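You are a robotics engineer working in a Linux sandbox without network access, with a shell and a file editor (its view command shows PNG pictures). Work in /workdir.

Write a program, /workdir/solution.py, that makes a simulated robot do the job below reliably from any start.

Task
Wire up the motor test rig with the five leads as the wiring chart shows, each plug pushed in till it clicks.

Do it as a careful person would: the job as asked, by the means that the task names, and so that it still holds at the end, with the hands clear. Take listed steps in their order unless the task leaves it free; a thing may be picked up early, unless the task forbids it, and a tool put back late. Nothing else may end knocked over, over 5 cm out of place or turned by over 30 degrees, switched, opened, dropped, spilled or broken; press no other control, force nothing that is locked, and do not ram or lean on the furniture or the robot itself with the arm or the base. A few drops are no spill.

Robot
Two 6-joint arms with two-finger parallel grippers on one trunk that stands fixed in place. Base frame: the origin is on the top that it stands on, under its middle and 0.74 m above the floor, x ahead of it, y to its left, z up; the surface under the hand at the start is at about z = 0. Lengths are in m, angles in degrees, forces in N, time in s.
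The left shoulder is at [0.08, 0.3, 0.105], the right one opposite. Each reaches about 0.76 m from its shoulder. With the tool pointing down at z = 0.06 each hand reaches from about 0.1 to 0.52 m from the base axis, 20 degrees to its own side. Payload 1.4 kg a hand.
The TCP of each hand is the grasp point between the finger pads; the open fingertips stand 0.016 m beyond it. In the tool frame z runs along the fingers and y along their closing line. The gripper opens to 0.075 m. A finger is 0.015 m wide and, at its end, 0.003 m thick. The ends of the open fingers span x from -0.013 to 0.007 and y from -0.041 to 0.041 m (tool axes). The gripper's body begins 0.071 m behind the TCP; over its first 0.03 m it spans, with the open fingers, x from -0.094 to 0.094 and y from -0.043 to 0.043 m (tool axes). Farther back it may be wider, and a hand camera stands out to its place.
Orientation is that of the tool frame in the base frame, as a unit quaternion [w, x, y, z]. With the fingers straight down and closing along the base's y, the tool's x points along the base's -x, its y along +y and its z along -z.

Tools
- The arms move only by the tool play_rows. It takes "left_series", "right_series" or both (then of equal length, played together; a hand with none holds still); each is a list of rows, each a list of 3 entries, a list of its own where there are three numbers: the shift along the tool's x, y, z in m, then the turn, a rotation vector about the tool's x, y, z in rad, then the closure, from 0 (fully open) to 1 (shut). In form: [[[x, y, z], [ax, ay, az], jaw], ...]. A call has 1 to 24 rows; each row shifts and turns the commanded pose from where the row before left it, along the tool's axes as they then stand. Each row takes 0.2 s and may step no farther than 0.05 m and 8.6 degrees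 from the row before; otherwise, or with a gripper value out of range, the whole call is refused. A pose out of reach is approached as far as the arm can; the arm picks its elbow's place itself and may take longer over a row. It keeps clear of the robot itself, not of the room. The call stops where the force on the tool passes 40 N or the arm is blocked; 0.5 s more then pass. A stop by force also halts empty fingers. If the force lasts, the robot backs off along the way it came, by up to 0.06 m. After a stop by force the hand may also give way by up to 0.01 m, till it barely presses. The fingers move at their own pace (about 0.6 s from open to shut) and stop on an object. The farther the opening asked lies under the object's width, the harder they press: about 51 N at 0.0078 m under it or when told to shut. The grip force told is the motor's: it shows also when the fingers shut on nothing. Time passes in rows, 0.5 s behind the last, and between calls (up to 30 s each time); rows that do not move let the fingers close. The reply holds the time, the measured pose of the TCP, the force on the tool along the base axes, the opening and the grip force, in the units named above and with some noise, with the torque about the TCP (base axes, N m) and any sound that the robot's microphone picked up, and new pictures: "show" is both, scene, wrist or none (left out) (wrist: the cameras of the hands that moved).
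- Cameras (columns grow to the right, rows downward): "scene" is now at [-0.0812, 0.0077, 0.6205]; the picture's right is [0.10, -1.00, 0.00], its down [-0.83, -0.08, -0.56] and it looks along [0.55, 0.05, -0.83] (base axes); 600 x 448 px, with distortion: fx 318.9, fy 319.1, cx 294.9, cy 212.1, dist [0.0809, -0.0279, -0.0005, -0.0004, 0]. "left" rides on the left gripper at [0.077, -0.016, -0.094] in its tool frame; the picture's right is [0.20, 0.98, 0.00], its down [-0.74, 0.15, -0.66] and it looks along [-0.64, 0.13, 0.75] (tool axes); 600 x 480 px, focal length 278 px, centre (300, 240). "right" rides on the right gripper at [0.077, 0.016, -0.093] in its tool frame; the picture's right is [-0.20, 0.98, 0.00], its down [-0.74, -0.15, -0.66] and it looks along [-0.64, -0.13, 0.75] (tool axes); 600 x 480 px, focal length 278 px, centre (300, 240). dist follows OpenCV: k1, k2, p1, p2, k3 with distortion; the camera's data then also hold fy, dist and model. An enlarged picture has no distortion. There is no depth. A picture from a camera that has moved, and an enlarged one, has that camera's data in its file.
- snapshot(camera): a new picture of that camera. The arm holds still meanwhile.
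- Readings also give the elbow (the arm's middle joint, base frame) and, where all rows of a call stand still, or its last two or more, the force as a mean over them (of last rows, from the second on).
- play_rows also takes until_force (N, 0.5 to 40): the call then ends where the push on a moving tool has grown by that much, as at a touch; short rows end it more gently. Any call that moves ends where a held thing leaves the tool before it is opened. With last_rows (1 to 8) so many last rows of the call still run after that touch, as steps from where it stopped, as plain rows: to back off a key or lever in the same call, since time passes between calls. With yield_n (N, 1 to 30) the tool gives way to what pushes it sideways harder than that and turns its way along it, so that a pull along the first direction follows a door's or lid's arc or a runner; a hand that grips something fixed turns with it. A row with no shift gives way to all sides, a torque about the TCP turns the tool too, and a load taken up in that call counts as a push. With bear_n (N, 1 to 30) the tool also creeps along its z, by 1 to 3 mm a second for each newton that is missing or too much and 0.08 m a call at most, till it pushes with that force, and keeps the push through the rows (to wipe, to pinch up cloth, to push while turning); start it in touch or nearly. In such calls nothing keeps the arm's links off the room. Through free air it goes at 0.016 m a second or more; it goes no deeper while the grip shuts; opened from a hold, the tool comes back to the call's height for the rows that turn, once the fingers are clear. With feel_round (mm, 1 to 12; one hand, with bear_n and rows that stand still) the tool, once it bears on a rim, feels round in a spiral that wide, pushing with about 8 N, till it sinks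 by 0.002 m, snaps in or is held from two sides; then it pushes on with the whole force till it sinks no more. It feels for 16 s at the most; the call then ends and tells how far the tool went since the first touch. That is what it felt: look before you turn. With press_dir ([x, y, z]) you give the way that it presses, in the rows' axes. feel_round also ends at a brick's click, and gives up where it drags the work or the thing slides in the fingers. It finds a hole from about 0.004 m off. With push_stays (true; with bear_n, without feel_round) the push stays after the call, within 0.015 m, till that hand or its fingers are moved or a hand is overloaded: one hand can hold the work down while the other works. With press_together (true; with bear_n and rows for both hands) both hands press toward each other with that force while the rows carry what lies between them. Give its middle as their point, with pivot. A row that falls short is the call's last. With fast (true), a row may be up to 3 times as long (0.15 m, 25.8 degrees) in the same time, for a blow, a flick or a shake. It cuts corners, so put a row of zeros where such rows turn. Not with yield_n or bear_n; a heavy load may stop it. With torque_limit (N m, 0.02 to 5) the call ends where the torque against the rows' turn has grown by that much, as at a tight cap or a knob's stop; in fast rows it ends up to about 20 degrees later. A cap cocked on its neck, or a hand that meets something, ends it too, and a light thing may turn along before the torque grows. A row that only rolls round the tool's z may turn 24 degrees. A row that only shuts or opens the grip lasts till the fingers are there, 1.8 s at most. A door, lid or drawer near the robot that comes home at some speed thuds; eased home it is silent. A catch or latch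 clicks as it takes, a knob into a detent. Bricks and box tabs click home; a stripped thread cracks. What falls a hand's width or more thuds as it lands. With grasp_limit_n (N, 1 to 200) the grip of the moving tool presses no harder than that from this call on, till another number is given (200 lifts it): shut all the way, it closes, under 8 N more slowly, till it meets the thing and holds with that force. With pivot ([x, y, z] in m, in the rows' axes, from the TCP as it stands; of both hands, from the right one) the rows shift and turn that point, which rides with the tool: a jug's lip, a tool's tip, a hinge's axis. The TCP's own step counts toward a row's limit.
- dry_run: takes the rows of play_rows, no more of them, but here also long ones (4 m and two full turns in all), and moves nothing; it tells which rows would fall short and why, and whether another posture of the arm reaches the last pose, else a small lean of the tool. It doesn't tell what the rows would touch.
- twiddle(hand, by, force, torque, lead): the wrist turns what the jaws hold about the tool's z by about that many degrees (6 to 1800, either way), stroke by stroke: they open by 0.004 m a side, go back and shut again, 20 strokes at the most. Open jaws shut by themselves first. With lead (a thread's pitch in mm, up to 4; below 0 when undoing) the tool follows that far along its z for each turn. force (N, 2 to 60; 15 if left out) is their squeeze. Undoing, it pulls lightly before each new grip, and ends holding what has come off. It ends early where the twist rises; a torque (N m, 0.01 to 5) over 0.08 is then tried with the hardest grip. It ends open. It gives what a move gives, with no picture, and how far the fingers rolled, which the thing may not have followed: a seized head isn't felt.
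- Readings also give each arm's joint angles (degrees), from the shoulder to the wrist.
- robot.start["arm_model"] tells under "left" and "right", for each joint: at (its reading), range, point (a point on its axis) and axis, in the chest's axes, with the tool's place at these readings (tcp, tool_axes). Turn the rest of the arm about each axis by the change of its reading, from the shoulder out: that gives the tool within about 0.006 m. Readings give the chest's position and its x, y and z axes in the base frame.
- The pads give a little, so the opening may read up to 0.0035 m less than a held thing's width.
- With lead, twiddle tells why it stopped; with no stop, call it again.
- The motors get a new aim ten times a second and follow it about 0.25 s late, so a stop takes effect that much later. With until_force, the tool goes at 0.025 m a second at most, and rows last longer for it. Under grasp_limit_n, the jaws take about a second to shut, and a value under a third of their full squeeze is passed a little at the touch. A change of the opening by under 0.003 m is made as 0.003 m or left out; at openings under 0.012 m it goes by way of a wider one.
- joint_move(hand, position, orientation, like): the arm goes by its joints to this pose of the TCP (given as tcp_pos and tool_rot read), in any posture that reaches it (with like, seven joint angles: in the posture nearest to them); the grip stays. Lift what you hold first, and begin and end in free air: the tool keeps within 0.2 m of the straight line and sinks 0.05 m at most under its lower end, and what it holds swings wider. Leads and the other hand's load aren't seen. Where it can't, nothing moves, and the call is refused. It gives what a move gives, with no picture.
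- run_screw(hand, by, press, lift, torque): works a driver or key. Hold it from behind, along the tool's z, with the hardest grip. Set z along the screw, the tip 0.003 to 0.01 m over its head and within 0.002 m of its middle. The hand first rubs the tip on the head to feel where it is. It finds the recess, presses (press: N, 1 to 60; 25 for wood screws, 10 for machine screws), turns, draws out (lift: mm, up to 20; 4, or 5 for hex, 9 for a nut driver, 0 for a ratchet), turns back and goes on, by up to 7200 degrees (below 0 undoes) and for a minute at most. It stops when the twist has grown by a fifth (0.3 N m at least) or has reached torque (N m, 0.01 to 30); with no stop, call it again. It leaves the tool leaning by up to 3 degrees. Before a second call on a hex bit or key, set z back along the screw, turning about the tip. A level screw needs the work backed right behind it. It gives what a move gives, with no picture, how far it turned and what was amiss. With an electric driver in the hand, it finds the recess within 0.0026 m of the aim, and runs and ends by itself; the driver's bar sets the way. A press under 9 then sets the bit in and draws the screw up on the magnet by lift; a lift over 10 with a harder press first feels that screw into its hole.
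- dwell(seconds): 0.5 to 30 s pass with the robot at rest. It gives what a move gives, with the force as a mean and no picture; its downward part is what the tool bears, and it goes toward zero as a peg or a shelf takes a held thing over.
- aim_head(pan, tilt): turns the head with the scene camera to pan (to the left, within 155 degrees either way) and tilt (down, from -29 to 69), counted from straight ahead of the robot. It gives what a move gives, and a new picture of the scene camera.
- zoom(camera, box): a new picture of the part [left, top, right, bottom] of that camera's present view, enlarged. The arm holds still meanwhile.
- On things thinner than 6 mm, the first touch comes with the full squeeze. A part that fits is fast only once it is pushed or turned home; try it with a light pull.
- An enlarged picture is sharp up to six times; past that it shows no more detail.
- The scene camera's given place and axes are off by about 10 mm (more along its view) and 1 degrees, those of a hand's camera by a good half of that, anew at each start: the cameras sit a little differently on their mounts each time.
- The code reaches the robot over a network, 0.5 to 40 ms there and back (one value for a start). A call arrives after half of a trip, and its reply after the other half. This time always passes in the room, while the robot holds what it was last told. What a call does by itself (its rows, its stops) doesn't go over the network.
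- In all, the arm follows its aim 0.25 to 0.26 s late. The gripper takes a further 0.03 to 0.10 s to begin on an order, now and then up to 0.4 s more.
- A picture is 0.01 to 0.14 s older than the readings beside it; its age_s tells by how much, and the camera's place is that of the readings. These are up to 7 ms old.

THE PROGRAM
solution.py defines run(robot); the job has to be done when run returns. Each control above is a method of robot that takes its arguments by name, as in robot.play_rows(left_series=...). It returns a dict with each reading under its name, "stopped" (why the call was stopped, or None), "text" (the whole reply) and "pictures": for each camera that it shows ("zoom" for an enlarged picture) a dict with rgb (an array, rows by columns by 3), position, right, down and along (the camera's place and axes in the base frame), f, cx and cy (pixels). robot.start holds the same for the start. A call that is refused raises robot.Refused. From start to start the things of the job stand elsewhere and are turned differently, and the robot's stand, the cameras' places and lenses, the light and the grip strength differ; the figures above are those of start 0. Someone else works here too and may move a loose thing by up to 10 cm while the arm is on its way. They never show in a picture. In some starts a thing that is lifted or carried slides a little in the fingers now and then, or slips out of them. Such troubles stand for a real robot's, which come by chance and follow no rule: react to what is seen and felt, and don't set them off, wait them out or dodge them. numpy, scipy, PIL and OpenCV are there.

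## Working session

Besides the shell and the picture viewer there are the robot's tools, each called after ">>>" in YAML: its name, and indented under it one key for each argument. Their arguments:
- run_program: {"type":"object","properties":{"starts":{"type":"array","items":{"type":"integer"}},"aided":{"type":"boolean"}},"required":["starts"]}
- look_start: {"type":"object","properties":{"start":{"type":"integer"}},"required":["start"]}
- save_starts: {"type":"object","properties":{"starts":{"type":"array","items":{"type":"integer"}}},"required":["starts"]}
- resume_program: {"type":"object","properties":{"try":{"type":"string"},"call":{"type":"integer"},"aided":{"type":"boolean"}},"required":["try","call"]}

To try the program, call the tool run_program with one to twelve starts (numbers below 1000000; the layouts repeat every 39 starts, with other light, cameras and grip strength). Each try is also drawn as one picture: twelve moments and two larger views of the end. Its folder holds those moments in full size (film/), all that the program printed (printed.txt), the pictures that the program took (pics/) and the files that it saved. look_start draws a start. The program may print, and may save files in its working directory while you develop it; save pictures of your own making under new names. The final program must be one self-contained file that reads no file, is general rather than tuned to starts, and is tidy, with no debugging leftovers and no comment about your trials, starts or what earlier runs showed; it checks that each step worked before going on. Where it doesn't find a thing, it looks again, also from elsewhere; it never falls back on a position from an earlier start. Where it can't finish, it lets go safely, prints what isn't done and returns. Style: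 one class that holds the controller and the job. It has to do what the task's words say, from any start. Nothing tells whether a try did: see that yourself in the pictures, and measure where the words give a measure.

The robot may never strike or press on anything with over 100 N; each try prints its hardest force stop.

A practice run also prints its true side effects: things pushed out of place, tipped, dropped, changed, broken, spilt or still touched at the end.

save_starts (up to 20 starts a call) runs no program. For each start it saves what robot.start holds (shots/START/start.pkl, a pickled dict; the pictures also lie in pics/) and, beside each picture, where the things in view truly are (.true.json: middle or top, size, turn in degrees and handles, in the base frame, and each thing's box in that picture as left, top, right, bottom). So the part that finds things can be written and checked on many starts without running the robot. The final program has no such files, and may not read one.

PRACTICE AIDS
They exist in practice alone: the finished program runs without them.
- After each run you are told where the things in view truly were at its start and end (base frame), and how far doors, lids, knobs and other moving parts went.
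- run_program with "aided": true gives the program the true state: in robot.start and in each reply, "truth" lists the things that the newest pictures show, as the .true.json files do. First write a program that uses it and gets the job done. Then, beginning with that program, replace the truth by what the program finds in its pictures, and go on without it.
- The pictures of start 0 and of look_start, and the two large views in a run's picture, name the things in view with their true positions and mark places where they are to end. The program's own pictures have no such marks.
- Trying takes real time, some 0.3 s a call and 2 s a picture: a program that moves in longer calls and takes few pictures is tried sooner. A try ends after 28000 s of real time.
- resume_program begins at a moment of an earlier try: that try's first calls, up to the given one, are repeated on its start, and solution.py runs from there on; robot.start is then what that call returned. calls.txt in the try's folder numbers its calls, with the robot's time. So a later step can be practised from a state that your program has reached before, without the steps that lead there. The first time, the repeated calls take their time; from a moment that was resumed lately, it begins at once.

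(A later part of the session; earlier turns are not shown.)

View /workdir/tmp/sheet0.png

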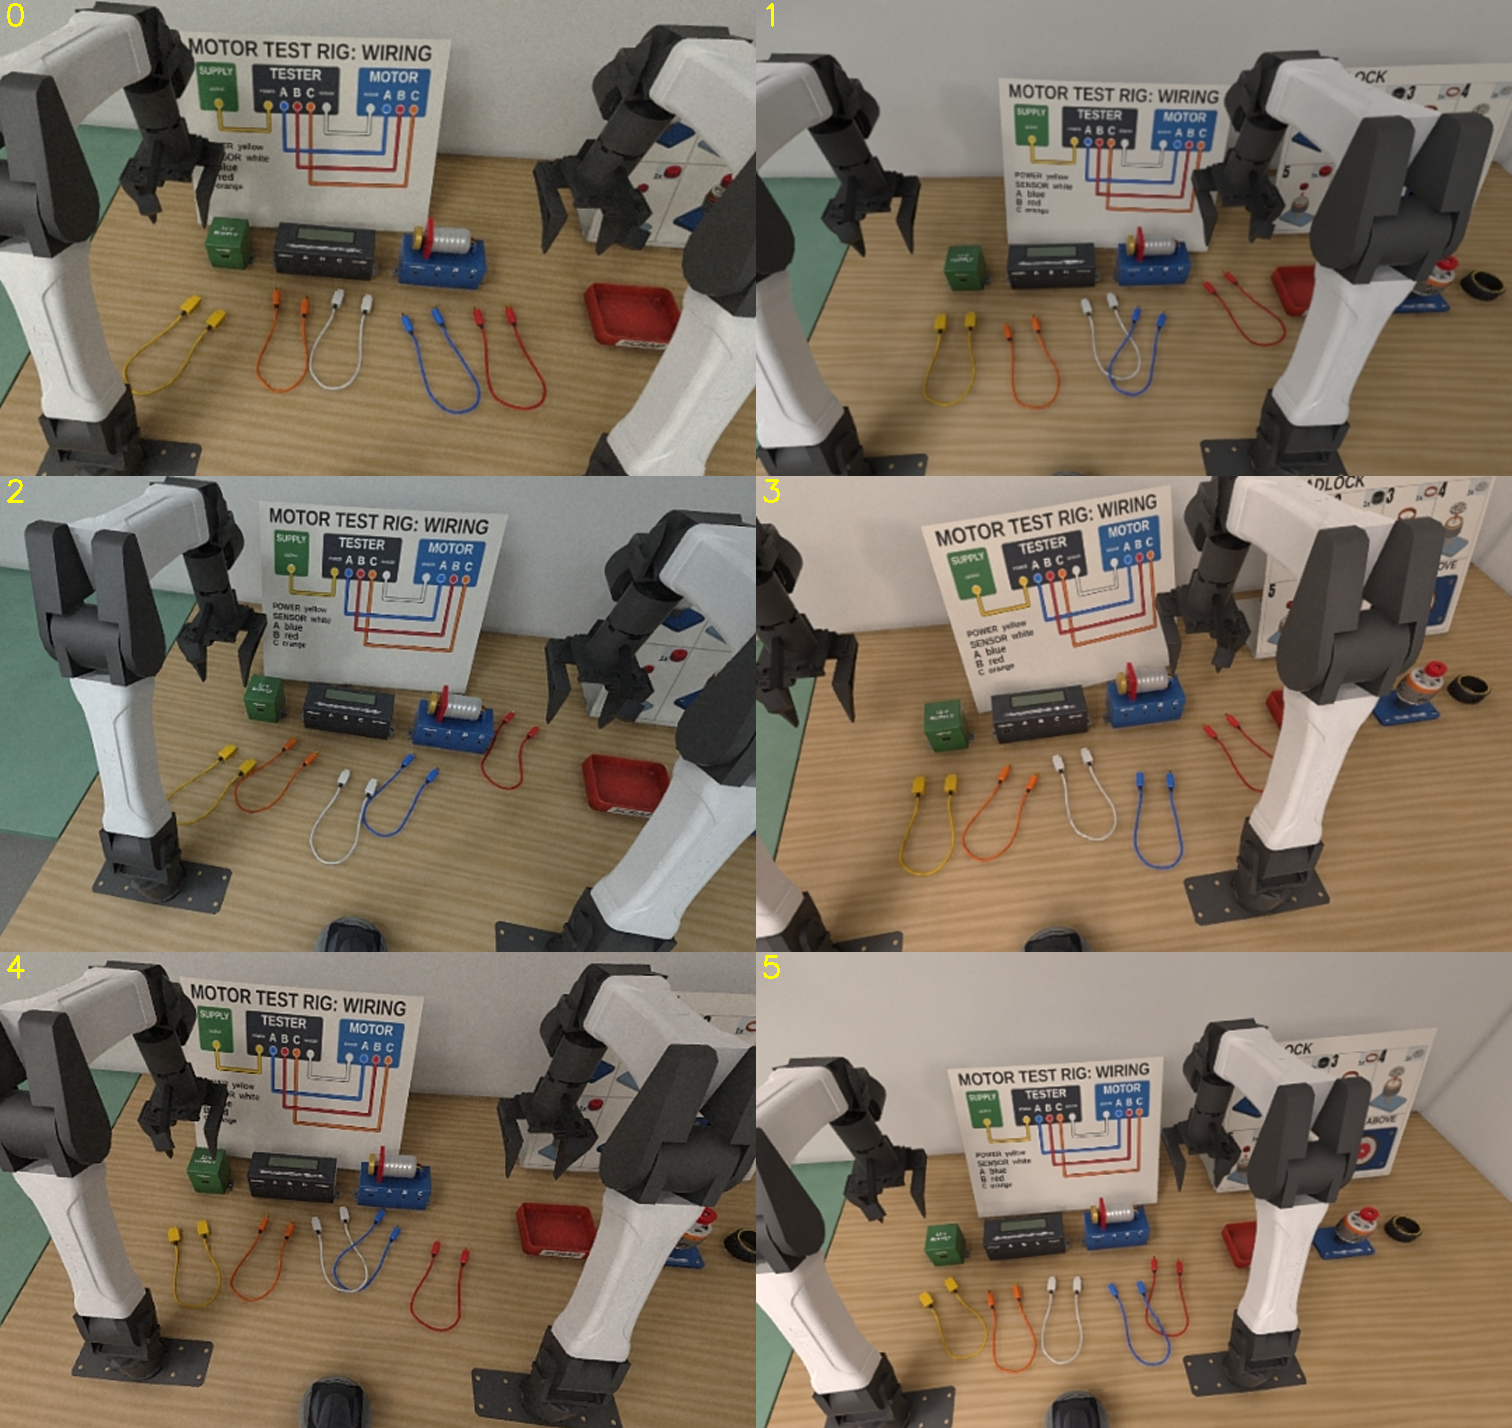

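View /workdir/tmp/sheet1.png

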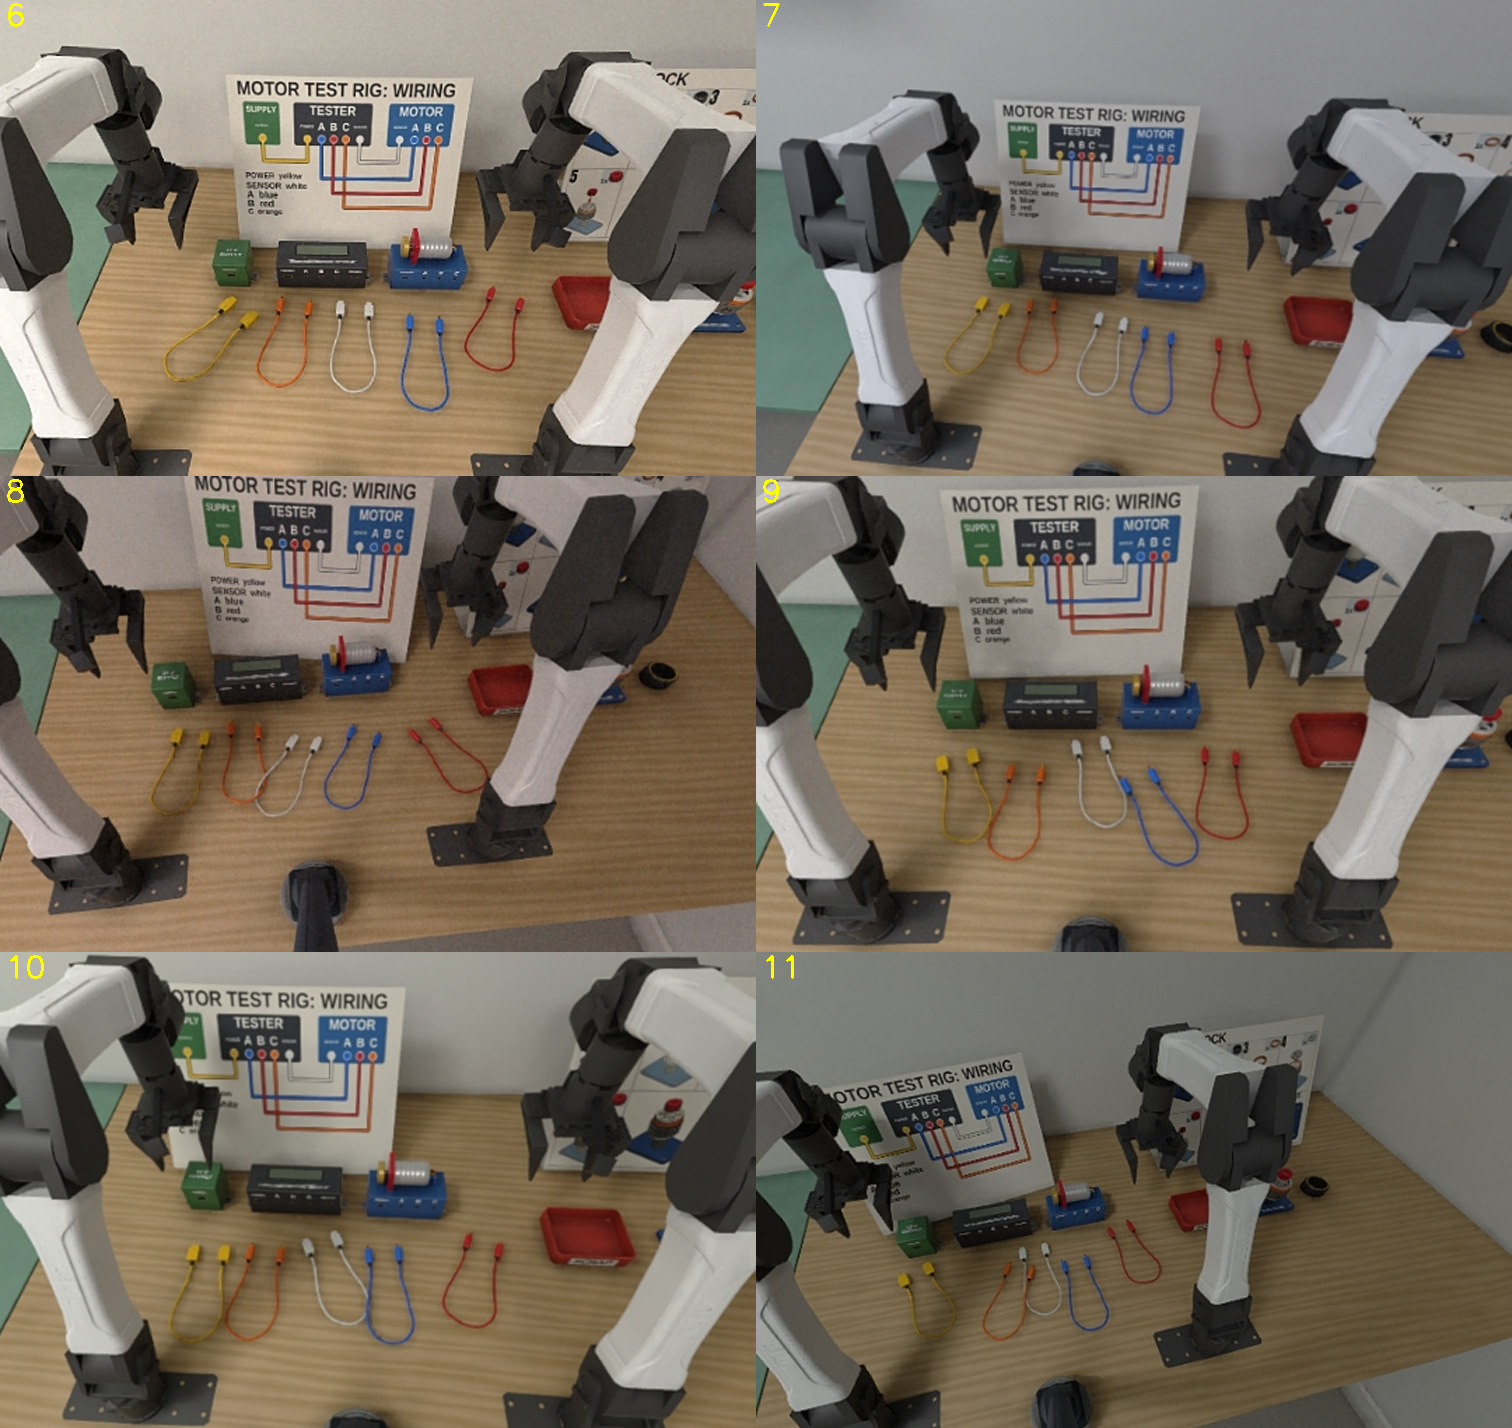

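```bash
cd /workdir; cat > sheet.py <<'E'
import pickle,numpy as np,cv2
from PIL import Image
def load(s): return pickle.load(open(f'shots/{s}/start.pkl','rb'))
for j,k in enumerate(range(12,39,15)):
    ims=[]
    for s in range(k,k+15):
        if s>38: ims.append(np.zeros_like(ims[0])); continue
        im=load(s)['pictures']['scene']['rgb'][0:330,80:560].copy()
        cv2.putText(im,str(s),(5,25),0,1,(255,255,0),2)
        ims.append(im)
    Image.fromarray(np.vstack([np.hstack(ims[i:i+3]) for i in range(0,15,3)])).save(f'tmp/sheet{j}.png')
E
python3 sheet.py; python3 - <<'E'
import json,numpy as np
for s in range(39):
    t=json.load(open(f'/workdir/shots/{s}/pics/000_scene.true.json'))['things']
    print(s,' | '.join(f"{x['name'][0]} {x['centre'][0]:.2f},{x['centre'][1]:.2f},{x['centre'][2]*1000:.0f} y{x['yaw']+90:.0f}"+(f" t{x['tilt']}" if x['tilt']!=90 else '') for x in t if 'plug' in x['name']), [x['name'] for x in t if 'plug' not in x['name'] and 'lead' not in x['name'] and 'tray' not in x['name']])
E
```

```text
0 y 0.31,0.28,6 y-25 | y 0.29,0.23,6 y-25 | o 0.34,0.14,6 y7 | o 0.33,0.09,6 y3 | w 0.35,0.04,5 y-11 | w 0.34,-0.01,5 y-8 | b 0.31,-0.07,6 y22 | b 0.33,-0.12,6 y22 | r 0.34,-0.19,6 y10 | r 0.35,-0.24,6 y10 []
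1 y 0.32,0.22,6 y3 | y 0.32,0.17,6 y3 | o 0.30,0.10,6 y15 | o 0.31,0.05,6 y15 | w 0.34,-0.04,5 y12 | w 0.36,-0.09,5 y12 | b 0.32,-0.14,6 y-21 t89 | b 0.31,-0.18,6 y-22 | r 0.38,-0.28,6 y26 | r 0.41,-0.33,6 y26 []
2 y 0.31,0.28,6 y-28 | y 0.28,0.23,6 y-28 | o 0.35,0.17,6 y-29 | o 0.32,0.12,6 y-29 | w 0.29,0.06,5 y-12 | w 0.28,0.01,5 y-12 | b 0.35,-0.06,6 y-29 | b 0.33,-0.10,6 y-29 | r 0.49,-0.24,6 y-33 | r 0.46,-0.28,6 y-33 []
3 y 0.33,0.19,6 y-5 | y 0.32,0.14,6 y-5 | o 0.33,0.04,6 y-30 | o 0.30,0.00,6 y-30 | w 0.33,-0.05,5 y7 | w 0.34,-0.10,5 y7 | b 0.28,-0.18,6 y-13 | b 0.26,-0.23,6 y-13 | r 0.35,-0.33,6 y18 | r 0.37,-0.38,6 y18 []
4 y 0.28,0.32,6 y23 | y 0.31,0.28,6 y23 | o 0.33,0.16,6 y-10 | o 0.32,0.11,6 y-10 | w 0.34,0.07,5 y18 | w 0.37,0.02,5 y13 | b 0.37,-0.06,6 y-25 | b 0.33,-0.08,6 y-23 | r 0.31,-0.16,6 y-16 | r 0.29,-0.21,6 y-16 []
5 y 0.27,0.27,6 y31 | y 0.29,0.23,6 y31 | o 0.25,0.15,6 y11 | o 0.26,0.10,6 y11 | w 0.27,0.02,5 y-8 | w 0.26,-0.03,5 y-8 | b 0.24,-0.10,6 y16 | b 0.24,-0.16,6 y7 t89 | r 0.29,-0.20,6 y-14 | r 0.28,-0.25,6 y-14 []
6 y 0.35,0.19,6 y-36 | y 0.32,0.15,6 y-36 | o 0.35,0.09,6 y-8 | o 0.34,0.04,6 y-8 | w 0.34,-0.01,5 y-3 | w 0.34,-0.07,5 y-3 | b 0.32,-0.14,6 y-7 | b 0.31,-0.19,6 y-7 | r 0.38,-0.30,6 y-26 | r 0.36,-0.34,6 y-26 []
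7 y 0.34,0.27,6 y-12 | y 0.33,0.22,6 y-12 | o 0.35,0.17,6 y6 | o 0.35,0.12,6 y6 | w 0.33,0.02,5 y-10 | w 0.32,-0.03,5 y-10 | b 0.30,-0.08,6 y-7 | b 0.30,-0.13,6 y-7 | r 0.29,-0.22,6 y-6 | r 0.29,-0.27,6 y-6 []
8 y 0.33,0.23,6 y-12 | y 0.31,0.18,6 y-12 | o 0.33,0.13,6 y1 | o 0.32,0.08,6 y0 | w 0.29,0.01,5 y-34 t88 | w 0.28,-0.03,5 y-29 | b 0.30,-0.10,6 y-27 | b 0.28,-0.15,6 y-27 | r 0.28,-0.22,6 y27 | r 0.30,-0.27,6 y27 []
9 y 0.31,0.26,6 y17 | y 0.33,0.20,6 y17 | o 0.30,0.14,6 y-5 | o 0.29,0.08,6 y-5 | w 0.35,0.02,5 y10 | w 0.36,-0.03,5 y10 | b 0.27,-0.06,6 y23 | b 0.29,-0.11,6 y23 | r 0.34,-0.20,6 y-8 | r 0.33,-0.25,6 y-8 []
10 y 0.30,0.28,6 y2 | y 0.30,0.23,6 y2 | o 0.30,0.19,6 y-3 | o 0.30,0.14,6 y-3 | w 0.32,0.09,5 y21 | w 0.34,0.04,5 y22 | b 0.31,-0.01,6 y6 | b 0.32,-0.06,6 y3 | r 0.35,-0.18,6 y-18 | r 0.33,-0.23,6 y-18 []
11 y 0.34,0.27,6 y19 | y 0.35,0.22,6 y19 | o 0.31,0.06,6 y-24 | o 0.29,0.01,6 y-25 t88 | w 0.34,0.02,5 y-1 | w 0.34,-0.03,5 y0 | b 0.29,-0.07,6 y0 | b 0.29,-0.12,6 y0 | r 0.35,-0.19,6 y7 | r 0.36,-0.24,6 y7 []
12 y 0.29,0.24,6 y-18 | y 0.28,0.19,6 y-18 | o 0.28,0.12,6 y37 | o 0.32,0.08,6 y37 | w 0.31,0.01,5 y16 | w 0.31,-0.05,5 y17 t87 | b 0.34,-0.09,6 y-3 | b 0.34,-0.14,6 y-4 | r 0.30,-0.22,6 y2 | r 0.30,-0.27,6 y2 []
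13 y 0.34,0.28,6 y-21 | y 0.32,0.24,6 y-21 | o 0.31,0.18,6 y12 | o 0.33,0.14,6 y14 | w 0.30,0.09,5 y-20 t88 | w 0.28,0.04,5 y-24 | b 0.26,0.00,6 y-3 | b 0.26,-0.05,6 y-3 | r 0.27,-0.13,6 y4 | r 0.27,-0.18,6 y4 []
14 y 0.35,0.29,6 y-30 | y 0.32,0.24,6 y-29 | o 0.29,0.14,6 y11 | o 0.30,0.09,6 y11 | w 0.28,0.04,5 y8 | w 0.28,-0.01,5 y5 | b 0.24,-0.07,6 y-2 | b 0.25,-0.10,6 y2 | r 0.35,-0.22,6 y27 | r 0.38,-0.26,6 y27 []
15 y 0.31,0.28,6 y36 | y 0.34,0.24,6 y36 | o 0.32,0.12,6 y-10 | o 0.31,0.07,6 y-10 | w 0.34,0.02,5 y-24 | w 0.32,-0.03,5 y-24 | b 0.24,-0.00,6 y0 t88 | b 0.24,-0.06,6 y0 | r 0.26,-0.11,6 y18 | r 0.28,-0.16,6 y18 []
16 y 0.35,0.29,6 y-17 | y 0.34,0.24,6 y-17 | o 0.33,0.17,6 y27 | o 0.35,0.13,6 y27 | w 0.32,0.02,5 y16 | w 0.33,-0.03,5 y16 | b 0.27,-0.09,6 y-17 t89 | b 0.26,-0.14,6 y-19 | r 0.32,-0.20,6 y21 | r 0.34,-0.25,6 y21 []
17 y 0.29,0.24,6 y-30 | y 0.26,0.20,6 y-30 | o 0.29,0.15,6 y4 | o 0.31,0.11,6 y7 t89 | w 0.32,0.05,5 y-36 | w 0.28,0.00,5 y-35 | b 0.34,-0.07,6 y-6 | b 0.33,-0.12,6 y-6 | r 0.34,-0.24,6 y-7 | r 0.34,-0.29,6 y-7 []
18 y 0.26,0.23,6 y23 | y 0.26,0.17,6 y22 t87 | o 0.30,0.10,6 y-14 | o 0.29,0.05,6 y-15 | w 0.28,0.01,5 y13 | w 0.29,-0.04,5 y12 | b 0.26,-0.08,6 y3 | b 0.26,-0.13,6 y2 | r 0.38,-0.23,6 y-4 | r 0.37,-0.28,6 y-4 []
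19 y 0.29,0.18,6 y-22 | y 0.27,0.13,6 y-22 | o 0.34,0.10,6 y8 | o 0.34,0.05,6 y7 | w 0.31,0.01,5 y-17 t88 | w 0.30,-0.05,5 y-24 | b 0.33,-0.09,6 y-14 | b 0.31,-0.14,6 y-14 | r 0.31,-0.26,6 y30 | r 0.33,-0.31,6 y30 []
20 y 0.28,0.13,6 y4 | y 0.29,0.07,6 y4 | o 0.36,0.11,6 y-7 | o 0.35,0.06,6 y-7 | w 0.32,-0.04,5 y-9 | w 0.31,-0.09,5 y-9 | b 0.34,-0.16,6 y-1 | b 0.34,-0.21,6 y-1 | r 0.31,-0.27,6 y5 | r 0.32,-0.32,6 y5 []
21 y 0.35,0.29,6 y6 | y 0.36,0.24,6 y6 | o 0.30,0.19,6 y-6 | o 0.30,0.14,6 y-6 | w 0.35,0.09,5 y-4 | w 0.35,0.04,5 y-4 | b 0.30,-0.02,6 y-24 | b 0.26,-0.04,6 y-15 | r 0.30,-0.12,6 y-31 | r 0.27,-0.17,6 y-35 []
22 y 0.32,0.23,6 y-1 | y 0.32,0.18,6 y-1 | o 0.32,0.13,6 y-4 | o 0.28,0.08,6 y-10 | w 0.33,0.03,5 y-12 | w 0.32,-0.02,5 y-14 | b 0.31,-0.11,6 y-4 | b 0.31,-0.16,6 y-4 | r 0.27,-0.21,6 y29 | r 0.30,-0.26,6 y29 []
23 y 0.33,0.18,6 y17 | y 0.34,0.13,6 y18 t89 | o 0.33,0.07,6 y-7 | o 0.35,0.02,6 y-6 | w 0.34,-0.05,5 y-16 | w 0.33,-0.10,5 y-17 | b 0.30,-0.20,6 y-34 | b 0.28,-0.24,6 y-34 | r 0.38,-0.34,6 y30 | r 0.40,-0.38,6 y30 []
24 y 0.29,0.23,6 y-3 | y 0.29,0.18,6 y-3 | o 0.36,0.19,6 y-20 | o 0.34,0.14,6 y-20 | w 0.36,0.01,5 y0 | w 0.36,-0.04,5 y0 | b 0.27,-0.05,6 y-11 | b 0.26,-0.10,6 y-11 | r 0.30,-0.17,6 y-15 | r 0.28,-0.22,6 y-15 []
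25 y 0.31,0.38,6 y22 | y 0.33,0.33,6 y22 | o 0.30,0.21,6 y8 | o 0.31,0.16,6 y8 | w 0.36,0.16,5 y-1 | w 0.36,0.10,5 y-1 | b 0.26,0.03,6 y-32 | b 0.24,-0.02,6 y-32 | r 0.32,-0.09,6 y-9 | r 0.31,-0.14,6 y-9 []
26 y 0.27,0.24,6 y21 | y 0.28,0.19,6 y21 | o 0.36,0.16,6 y-15 | o 0.34,0.11,6 y-15 | w 0.33,0.04,5 y27 | w 0.35,-0.00,5 y27 | b 0.30,-0.07,6 y13 | b 0.31,-0.12,6 y13 | r 0.31,-0.19,6 y26 | r 0.34,-0.24,6 y26 []
27 y 0.28,0.25,6 y16 | y 0.29,0.20,6 y16 | o 0.33,0.15,6 y4 | o 0.32,0.10,6 y5 | w 0.32,0.03,5 y-24 t88 | w 0.31,-0.02,5 y-19 | b 0.25,-0.06,6 y19 | b 0.27,-0.11,6 y19 | r 0.36,-0.22,6 y-17 | r 0.35,-0.27,6 y-17 []
28 y 0.29,0.23,6 y-26 | y 0.26,0.19,6 y-26 | o 0.33,0.13,6 y-8 | o 0.33,0.08,6 y-8 | w 0.31,0.03,8 y109 | w 0.31,-0.03,10 y77 t73 | b 0.33,-0.10,6 y-29 | b 0.29,-0.14,6 y-32 | r 0.27,-0.17,6 y-30 | r 0.24,-0.22,6 y-30 []
29 y 0.28,0.26,6 y13 | y 0.29,0.21,6 y15 t89 | o 0.33,0.15,6 y-25 | o 0.30,0.10,6 y-25 | w 0.29,0.01,5 y20 | w 0.31,-0.03,5 y20 | b 0.29,-0.09,6 y31 | b 0.31,-0.13,6 y30 | r 0.29,-0.18,6 y10 t88 | r 0.30,-0.22,6 y8 []
30 y 0.30,0.24,6 y24 | y 0.33,0.20,6 y21 | o 0.28,0.13,6 y16 | o 0.33,0.10,6 y19 | w 0.34,0.02,5 y-22 | w 0.32,-0.03,5 y-22 | b 0.23,-0.00,6 y1 t88 | b 0.23,-0.06,6 y1 | r 0.34,-0.14,6 y-7 | r 0.33,-0.19,6 y-7 []
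31 y 0.30,0.27,6 y12 | y 0.30,0.23,6 y14 | o 0.35,0.15,6 y-9 | o 0.34,0.10,6 y-12 | w 0.34,0.06,5 y16 | w 0.35,0.01,5 y16 | b 0.29,-0.07,6 y14 | b 0.30,-0.12,6 y14 | r 0.29,-0.20,6 y18 | r 0.31,-0.24,6 y18 []
32 y 0.26,0.33,6 y14 | y 0.27,0.28,6 y14 | o 0.35,0.29,6 y-17 | o 0.34,0.24,6 y-17 | w 0.30,0.13,5 y19 | w 0.31,0.08,5 y19 | b 0.26,0.10,6 y-12 | b 0.24,0.04,6 y-12 | r 0.34,-0.14,6 y12 | r 0.35,-0.19,6 y12 []
33 y 0.29,0.23,6 y2 | y 0.30,0.18,6 y2 | o 0.31,0.14,6 y14 | o 0.32,0.08,6 y14 | w 0.33,0.01,5 y15 | w 0.35,-0.04,5 y15 | b 0.28,-0.09,6 y1 | b 0.28,-0.14,6 y1 | r 0.39,-0.23,6 y7 | r 0.39,-0.29,6 y7 []
34 y 0.29,0.25,6 y2 | y 0.29,0.20,6 y2 | o 0.29,0.14,6 y12 | o 0.30,0.09,6 y12 | w 0.31,0.04,5 y-2 | w 0.31,-0.01,5 y-2 | b 0.27,-0.08,6 y-15 | b 0.26,-0.13,6 y-15 | r 0.29,-0.20,6 y-13 | r 0.28,-0.25,6 y-13 []
35 y 0.34,0.26,6 y-33 | y 0.32,0.21,6 y-33 | o 0.31,0.14,6 y-6 | o 0.30,0.09,6 y-6 | w 0.35,0.05,5 y13 | w 0.36,0.00,5 y13 | b 0.29,-0.10,6 y-25 | b 0.27,-0.15,6 y-25 | r 0.25,-0.20,6 y19 | r 0.27,-0.25,6 y19 []
36 y 0.34,0.24,6 y-20 | y 0.32,0.19,6 y-20 | o 0.30,0.11,6 y35 | o 0.33,0.07,6 y34 | w 0.35,-0.02,5 y-14 | w 0.33,-0.07,5 y-14 | b 0.30,-0.12,6 y-25 | b 0.28,-0.17,6 y-25 | r 0.31,-0.27,6 y2 | r 0.31,-0.33,6 y2 []
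37 y 0.30,0.25,6 y-14 | y 0.29,0.20,6 y-14 | o 0.32,0.13,6 y9 | o 0.33,0.08,6 y9 | w 0.33,0.03,5 y2 | w 0.33,-0.02,5 y2 | b 0.30,-0.07,6 y27 | b 0.32,-0.12,6 y27 | r 0.34,-0.23,6 y38 | r 0.38,-0.28,6 y38 []
38 y 0.24,0.19,6 y52 | y 0.31,0.15,6 y39 | o 0.31,0.09,6 y-8 t89 | o 0.30,0.04,6 y-8 | w 0.27,0.01,5 y48 t89 | w 0.31,-0.04,5 y40 | b 0.32,-0.09,6 y-18 t88 | b 0.30,-0.14,6 y-19 | r 0.33,-0.21,6 y28 | r 0.36,-0.26,6 y28 []
```

View /workdir/tmp/sheet0.png

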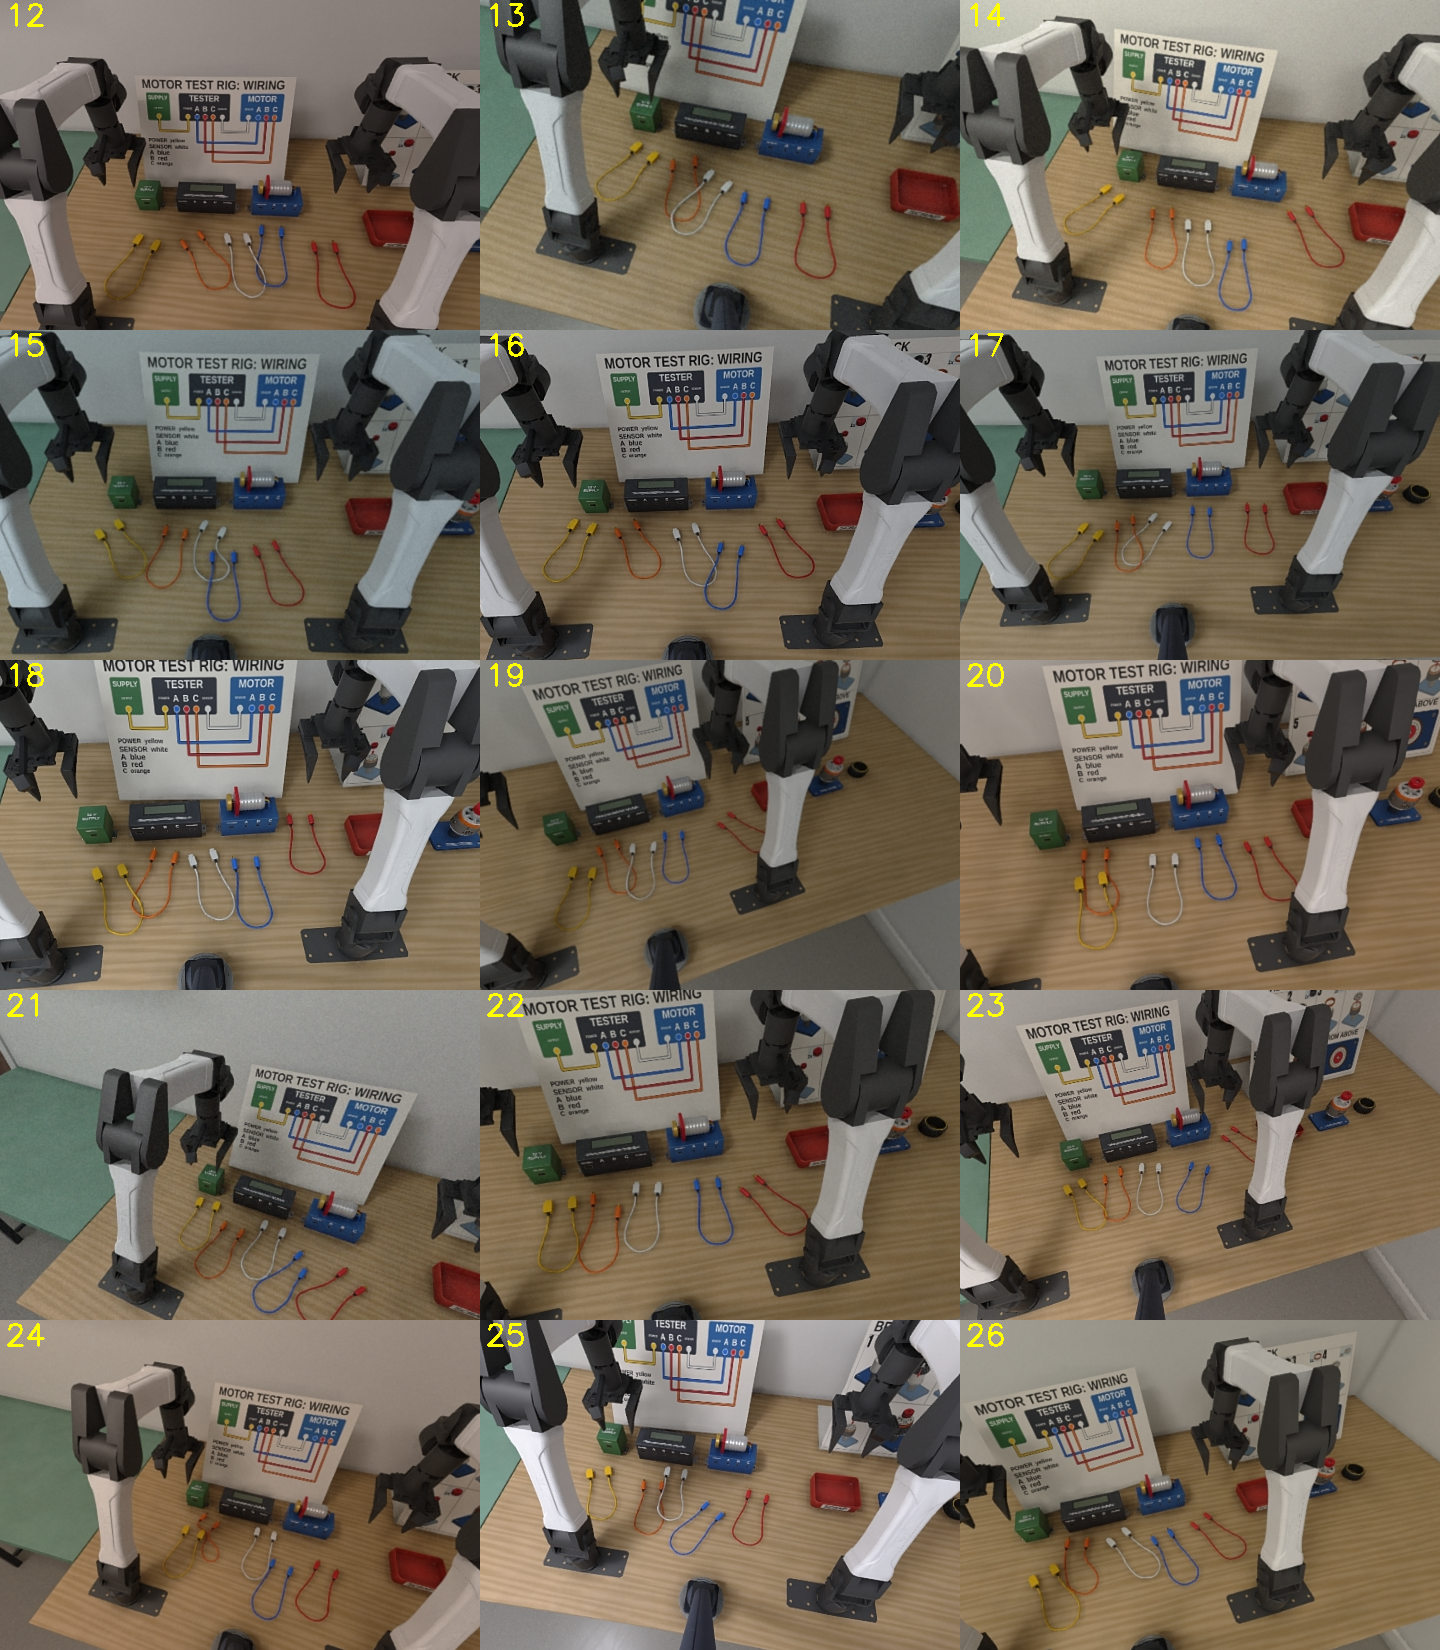

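View /workdir/tmp/sheet1.png

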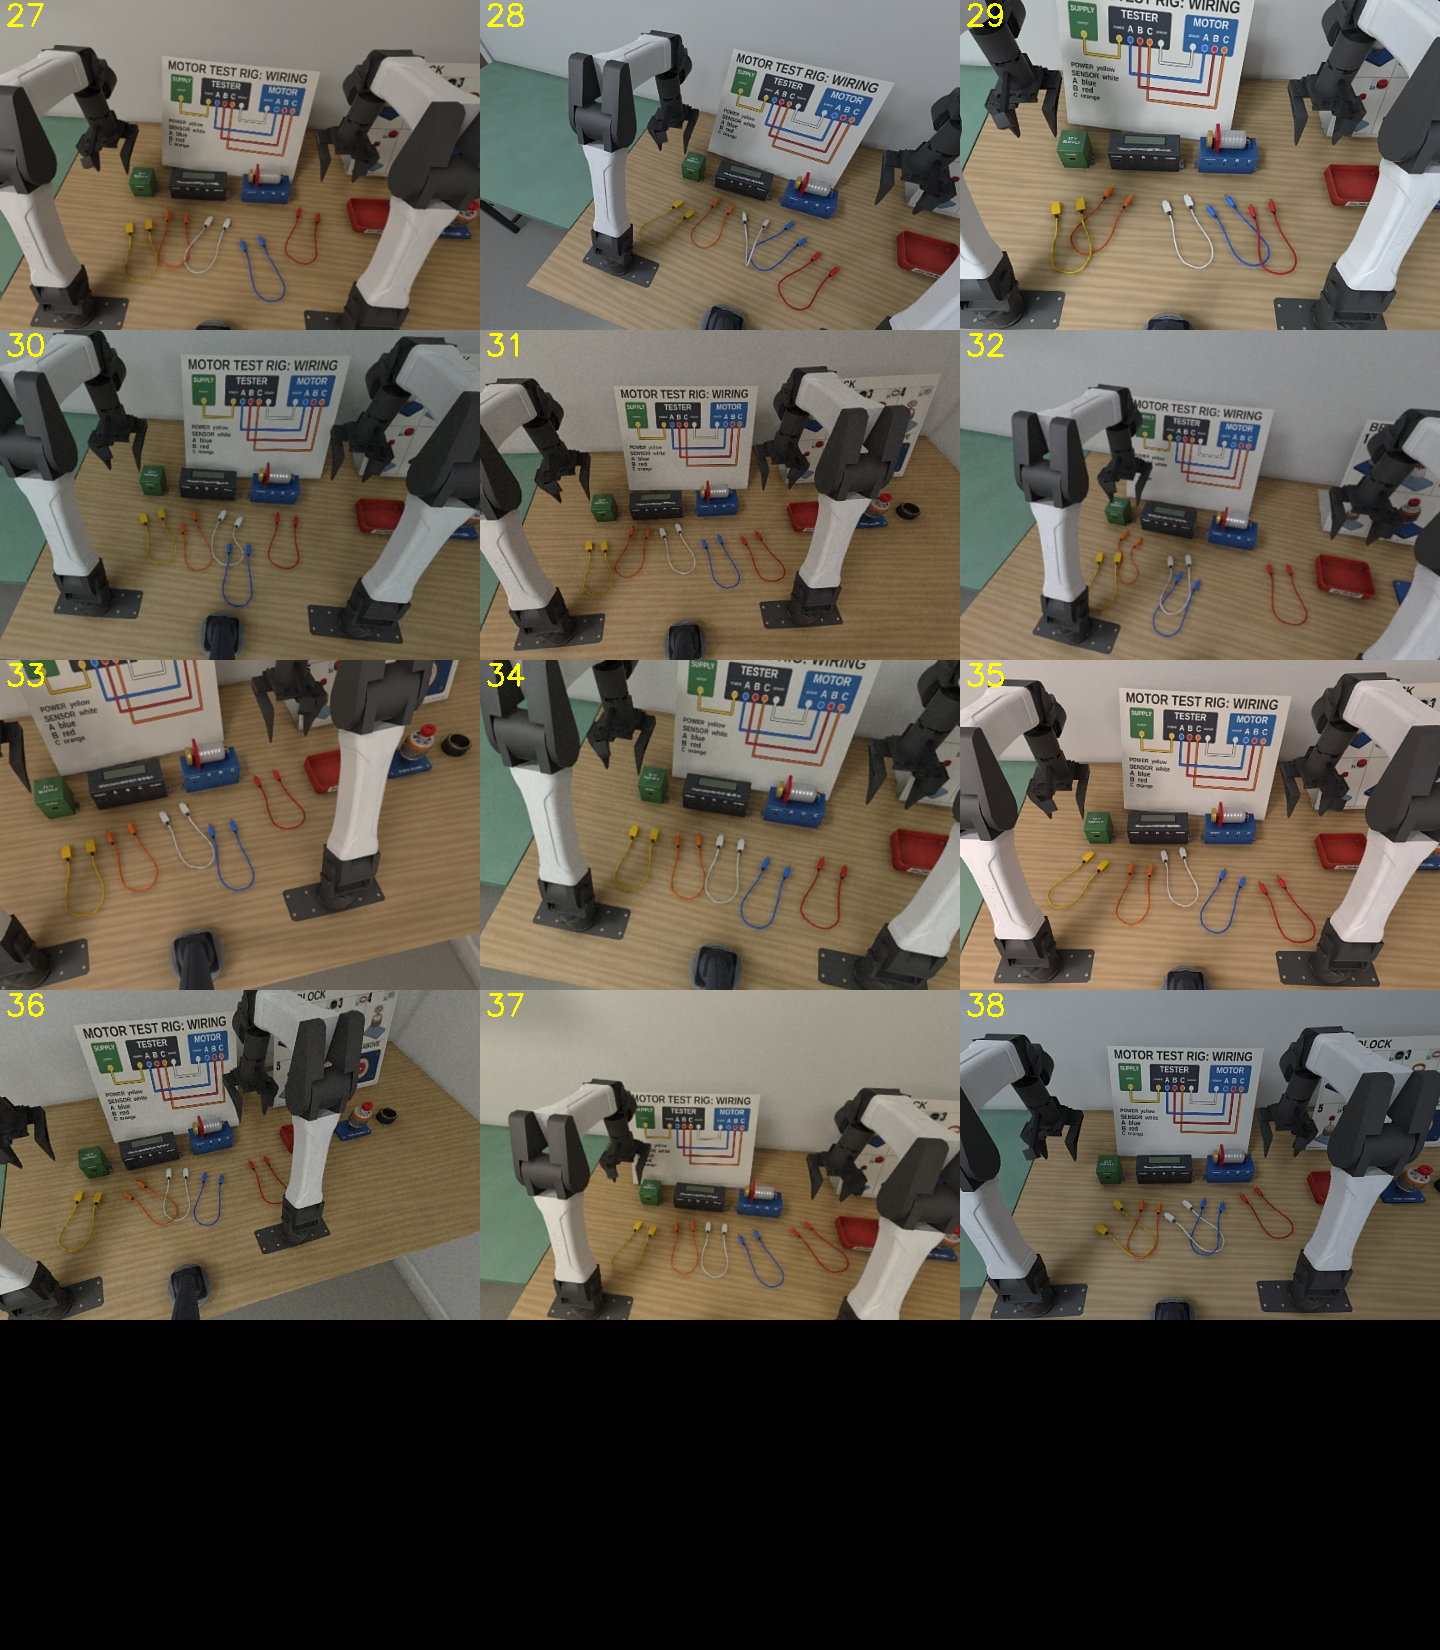

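```bash
cd /workdir; cat > solution.py <<'E'
import numpy as np, pickle, time, os
from scipy.spatial.transform import Rotation as Rot
def q2R(q): return Rot.from_quat([q[1],q[2],q[3],q[0]]).as_matrix()
DOWN=np.diag([-1.,1,-1])
def orient(yaw,pitch):
    return Rot.from_euler('z',yaw,degrees=True).as_matrix()@Rot.from_euler('y',-pitch,degrees=True).as_matrix()@DOWN
class X:
    def __init__(s,robot):
        s.r=robot; s.log=[]; s.last=robot.start
        s.cmd={h:(np.array(robot.start[h+'_tcp_pos']),q2R(robot.start[h+'_tool_rot'])) for h in('left','right')}
        s.jaw={'left':0,'right':0}
    def call(s,name,**k):
        t=time.time()
        o=getattr(s.r,name)(**k); s.log.append((name,k,o)); 
        print('##',len(s.log),name,'%.2f'%(time.time()-t)); 
        if len(s.log)<12: print(o['text'])
        return o
    def move(s,h,p,R,jaw=None,step=0.04,**k):
        p0,R0=s.cmd[h]; p=np.array(p,float)
        if jaw is not None: s.jaw[h]=jaw
        rv=Rot.from_matrix(R0.T@R).as_rotvec()
        n=max(1,int(np.ceil(max(np.linalg.norm(p-p0)/step,np.linalg.norm(rv)/0.14))))
        rows=[];Rc=R0
        for i in range(n):
            rows.append([list(Rc.T@(p-p0)/n),list(rv/n),s.jaw[h]]); Rc=Rc@Rot.from_rotvec(rv/n).as_matrix()
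        o=s.call('play_rows',**{h+'_series':rows},**k); s.cmd[h]=(p,R)
        print(h,'err',np.round((np.array(o[h+'_tcp_pos'])-p)*1000,1),np.round(np.degrees(Rot.from_matrix(q2R(o[h+'_tool_rot'])@R.T).as_rotvec()),2),o[h+'_wrist_force'],o['stopped'],o['time'])
        return o
def run(robot):
    x=X(robot); print(os.getcwd(), [a for a in dir(robot) if not a.startswith('_')])
    x.call('zoom',camera='scene',box=[200,140,300,215])
    x.call('zoom',camera='scene',box=[250,140,350,215])
    x.call('zoom',camera='scene',box=[330,140,430,215])
    x.call('zoom',camera='scene',box=[240,190,340,265])
    x.move('left',[0.36,0.2,0.07],orient(0,10),show='wrist')
    x.call('zoom',camera='left',box=[200,100,400,260])
    x.move('left',[0.37,0.04,0.06],orient(0,15),show='both')
    x.call('zoom',camera='left',box=[150,80,450,320])
    x.move('left',[0.39,0.04,0.12],orient(0,-15),show='wrist')
    x.call('zoom',camera='left',box=[150,0,450,240])
    x.move('left',[0.3,0.3,0.12],orient(0,0))
    x.move('right',[0.37,-0.12,0.06],orient(0,15),show='both')
    x.call('zoom',camera='right',box=[150,80,450,320])
    x.move('right',[0.39,-0.12,0.12],orient(0,-15),show='wrist')
    x.move('right',[0.3,-0.3,0.12],orient(0,0))
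    pickle.dump(x.log,open('log.pkl','wb'))
E
```

```text
(no output)
```

>>> run_program:
  starts: [0]
  aided: true

```text
start 0: the program ran to its end; ended at 11 s after 15 calls; force stops 0; side effects: none; picture: runs/004_start0/film.png
truly, at the start (base frame, m): yellow lead middle [0.213, 0.294, 0.003]; yellow plug middle [0.311, 0.276, 0.006], turned -115.0 degrees; yellow plug middle [0.288, 0.229, 0.006], turned -115.0 degrees; orange lead middle [0.239, 0.114, 0.003]; orange plug middle [0.341, 0.141, 0.006], turned -83.0 degrees; orange plug middle [0.328, 0.093, 0.006], turned -87.0 degrees; white lead middle [0.252, 0.032, 0.003]; white plug middle [0.35, 0.04, 0.005], turned -101.0 degrees; white plug middle [0.344, -0.008, 0.005], turned -98.0 degrees; blue lead middle [0.233, -0.132, 0.003]; blue plug middle [0.314, -0.073, 0.006], turned -68.0 degrees; blue plug middle [0.333, -0.121, 0.006], turned -68.0 degrees; red lead middle [0.248, -0.228, 0.003]; red plug middle [0.339, -0.187, 0.006], turned -80.0 degrees; red plug middle [0.347, -0.238, 0.006], turned -80.0 degrees; scrap tray middle [0.357, -0.42, 0.015], turned -90.0 degrees
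truly, at the end (base frame, m): yellow lead middle [0.213, 0.294, 0.003]; yellow plug middle [0.311, 0.276, 0.006], turned -115.0 degrees; yellow plug middle [0.288, 0.229, 0.006], turned -115.0 degrees; orange lead middle [0.239, 0.114, 0.003]; orange plug middle [0.341, 0.141, 0.006], turned -83.0 degrees; orange plug middle [0.328, 0.093, 0.006], turned -87.0 degrees; white lead middle [0.252, 0.032, 0.003]; white plug middle [0.35, 0.04, 0.005], turned -101.0 degrees; white plug middle [0.344, -0.008, 0.005], turned -98.0 degrees; blue lead middle [0.233, -0.132, 0.003]; blue plug middle [0.314, -0.073, 0.006], turned -68.0 degrees; blue plug middle [0.333, -0.121, 0.006], turned -68.0 degrees; red lead middle [0.248, -0.228, 0.003]; red plug middle [0.339, -0.187, 0.006], turned -80.0 degrees; red plug middle [0.347, -0.238, 0.006], turned -80.0 degrees; scrap tray middle [0.357, -0.42, 0.015], turned -90.0 degrees
 0.0], [0.0, 0.0, 1.0]]
head pan, tilt: [5.6, 56.3]
left err [ 1.2 -0.8  0.8] [-1.24  0.05 -1.09] [-1.8, 1.3, -0.6] None 2.8
## 8 zoom 0.44
2.00 times; it has an f, cx and cy of its own
## 9 play_rows 1.18
time: 4.0
left_tcp_pos: [0.3873, 0.0398, 0.0981]
left_tool_rot: [-0.001, -0.004, 1.0, -0.005]
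left_wrist_force: [-3.4, 2.6, -0.9]
left_torque: [0.02, -0.04, 0.07]
left_grip_width: 0.075
left_finger_force: 0.1
left_joint angles: [34.8, 44.1, 0.0, 49.7, 86.0, 89.4, 35.2]
left_elbow: [0.2269, 0.184, 0.295]
left hand out of reach, approached as far as the arm can: row 3 (row 3: joint 4 at its end (1 is at the shoulder); short by 0.011 m and 5.0 degrees)
right_tcp_pos: [0.3982, -0.2951, 0.1223]
right_tool_rot: [-0.01, 0.002, 1.0, 0.004]
right_wrist_force: [-0.1, -0.3, -0.6]
right_torque: [-0.02, -0.02, 0.01]
right_grip_width: 0.075
right_finger_force: 0.0
right_joint angles: [0.5, 25.9, 0.0, 73.5, 81.7, 89.4, 0.7]
right_elbow: [0.1961, -0.299, 0.342]
left joints allow a turn about the tool's z of: [10.0, -80.0]
chest position: [0.0001, -0.0001, 0.105]
chest axes: [[1.0, 0.0, 0.0], [0.0, 1.0, 0.0], [0.0, 0.0, 1.0]]
head pan, tilt: [5.6, 56.3]
left err [ -2.7  -0.2 -21.9] [ -0.51 -14.89   0.53] [-3.4, 2.6, -0.9] None 4.0
## 10 zoom 0.40
2.00 times; it has an f, cx and cy of its own
## 11 play_rows 0.99
time: 5.9
left_tcp_pos: [0.2894, 0.2991, 0.0752]
left_tool_rot: [0.097, -0.018, 0.995, 0.007]
left_wrist_force: [1.3, -0.5, 0.4]
left_torque: [0.02, 0.0, 0.04]
left_grip_width: 0.075
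left_finger_force: 0.0
left_joint angles: [0.6, -9.1, 0.0, 123.4, 54.5, 91.1, 2.5]
left_elbow: [0.0382, 0.3001, 0.366]
right_tcp_pos: [0.3982, -0.295, 0.1223]
right_tool_rot: [-0.01, 0.002, 1.0, 0.004]
right_wrist_force: [-0.6, 0.8, -0.5]
right_torque: [-0.03, -0.01, -0.04]
right_grip_width: 0.075
right_finger_force: 0.1
right_joint angles: [0.5, 25.9, 0.0, 73.5, 81.7, 89.4, 0.7]
right_elbow: [0.1961, -0.299, 0.342]
left joints allow a turn about the tool's z of: [120.0, -120.0]
chest position: [0.0001, -0.0001, 0.105]
chest axes: [[1.0, 0.0, 0.0], [0.0, 1.0, 0.0], [0.0, 0.0, 1.0]]
head pan, tilt: [5.6, 56.3]
left err [-10.6  -0.9 -44.8] [  0.8  -11.13   2.07] [1.3, -0.5, 0.4] None 5.9
## 12 play_rows 1.68
right err [-4.   2.2 -1.6] [0.2  2.14 1.99] [0.7, 0.8, 0.3] None 7.4
## 13 zoom 0.38
## 14 play_rows 1.41
right err [ -5.1   0.6 -14.5] [-0.16 -9.73 -0.33] [-2.2, -0.3, -0.2] None 8.8
## 15 play_rows 1.31
right err [ -8.7   3.1 -28.8] [ 0.   -6.77 -1.61] [0.9, -0.8, 1.1] None 10.5
```

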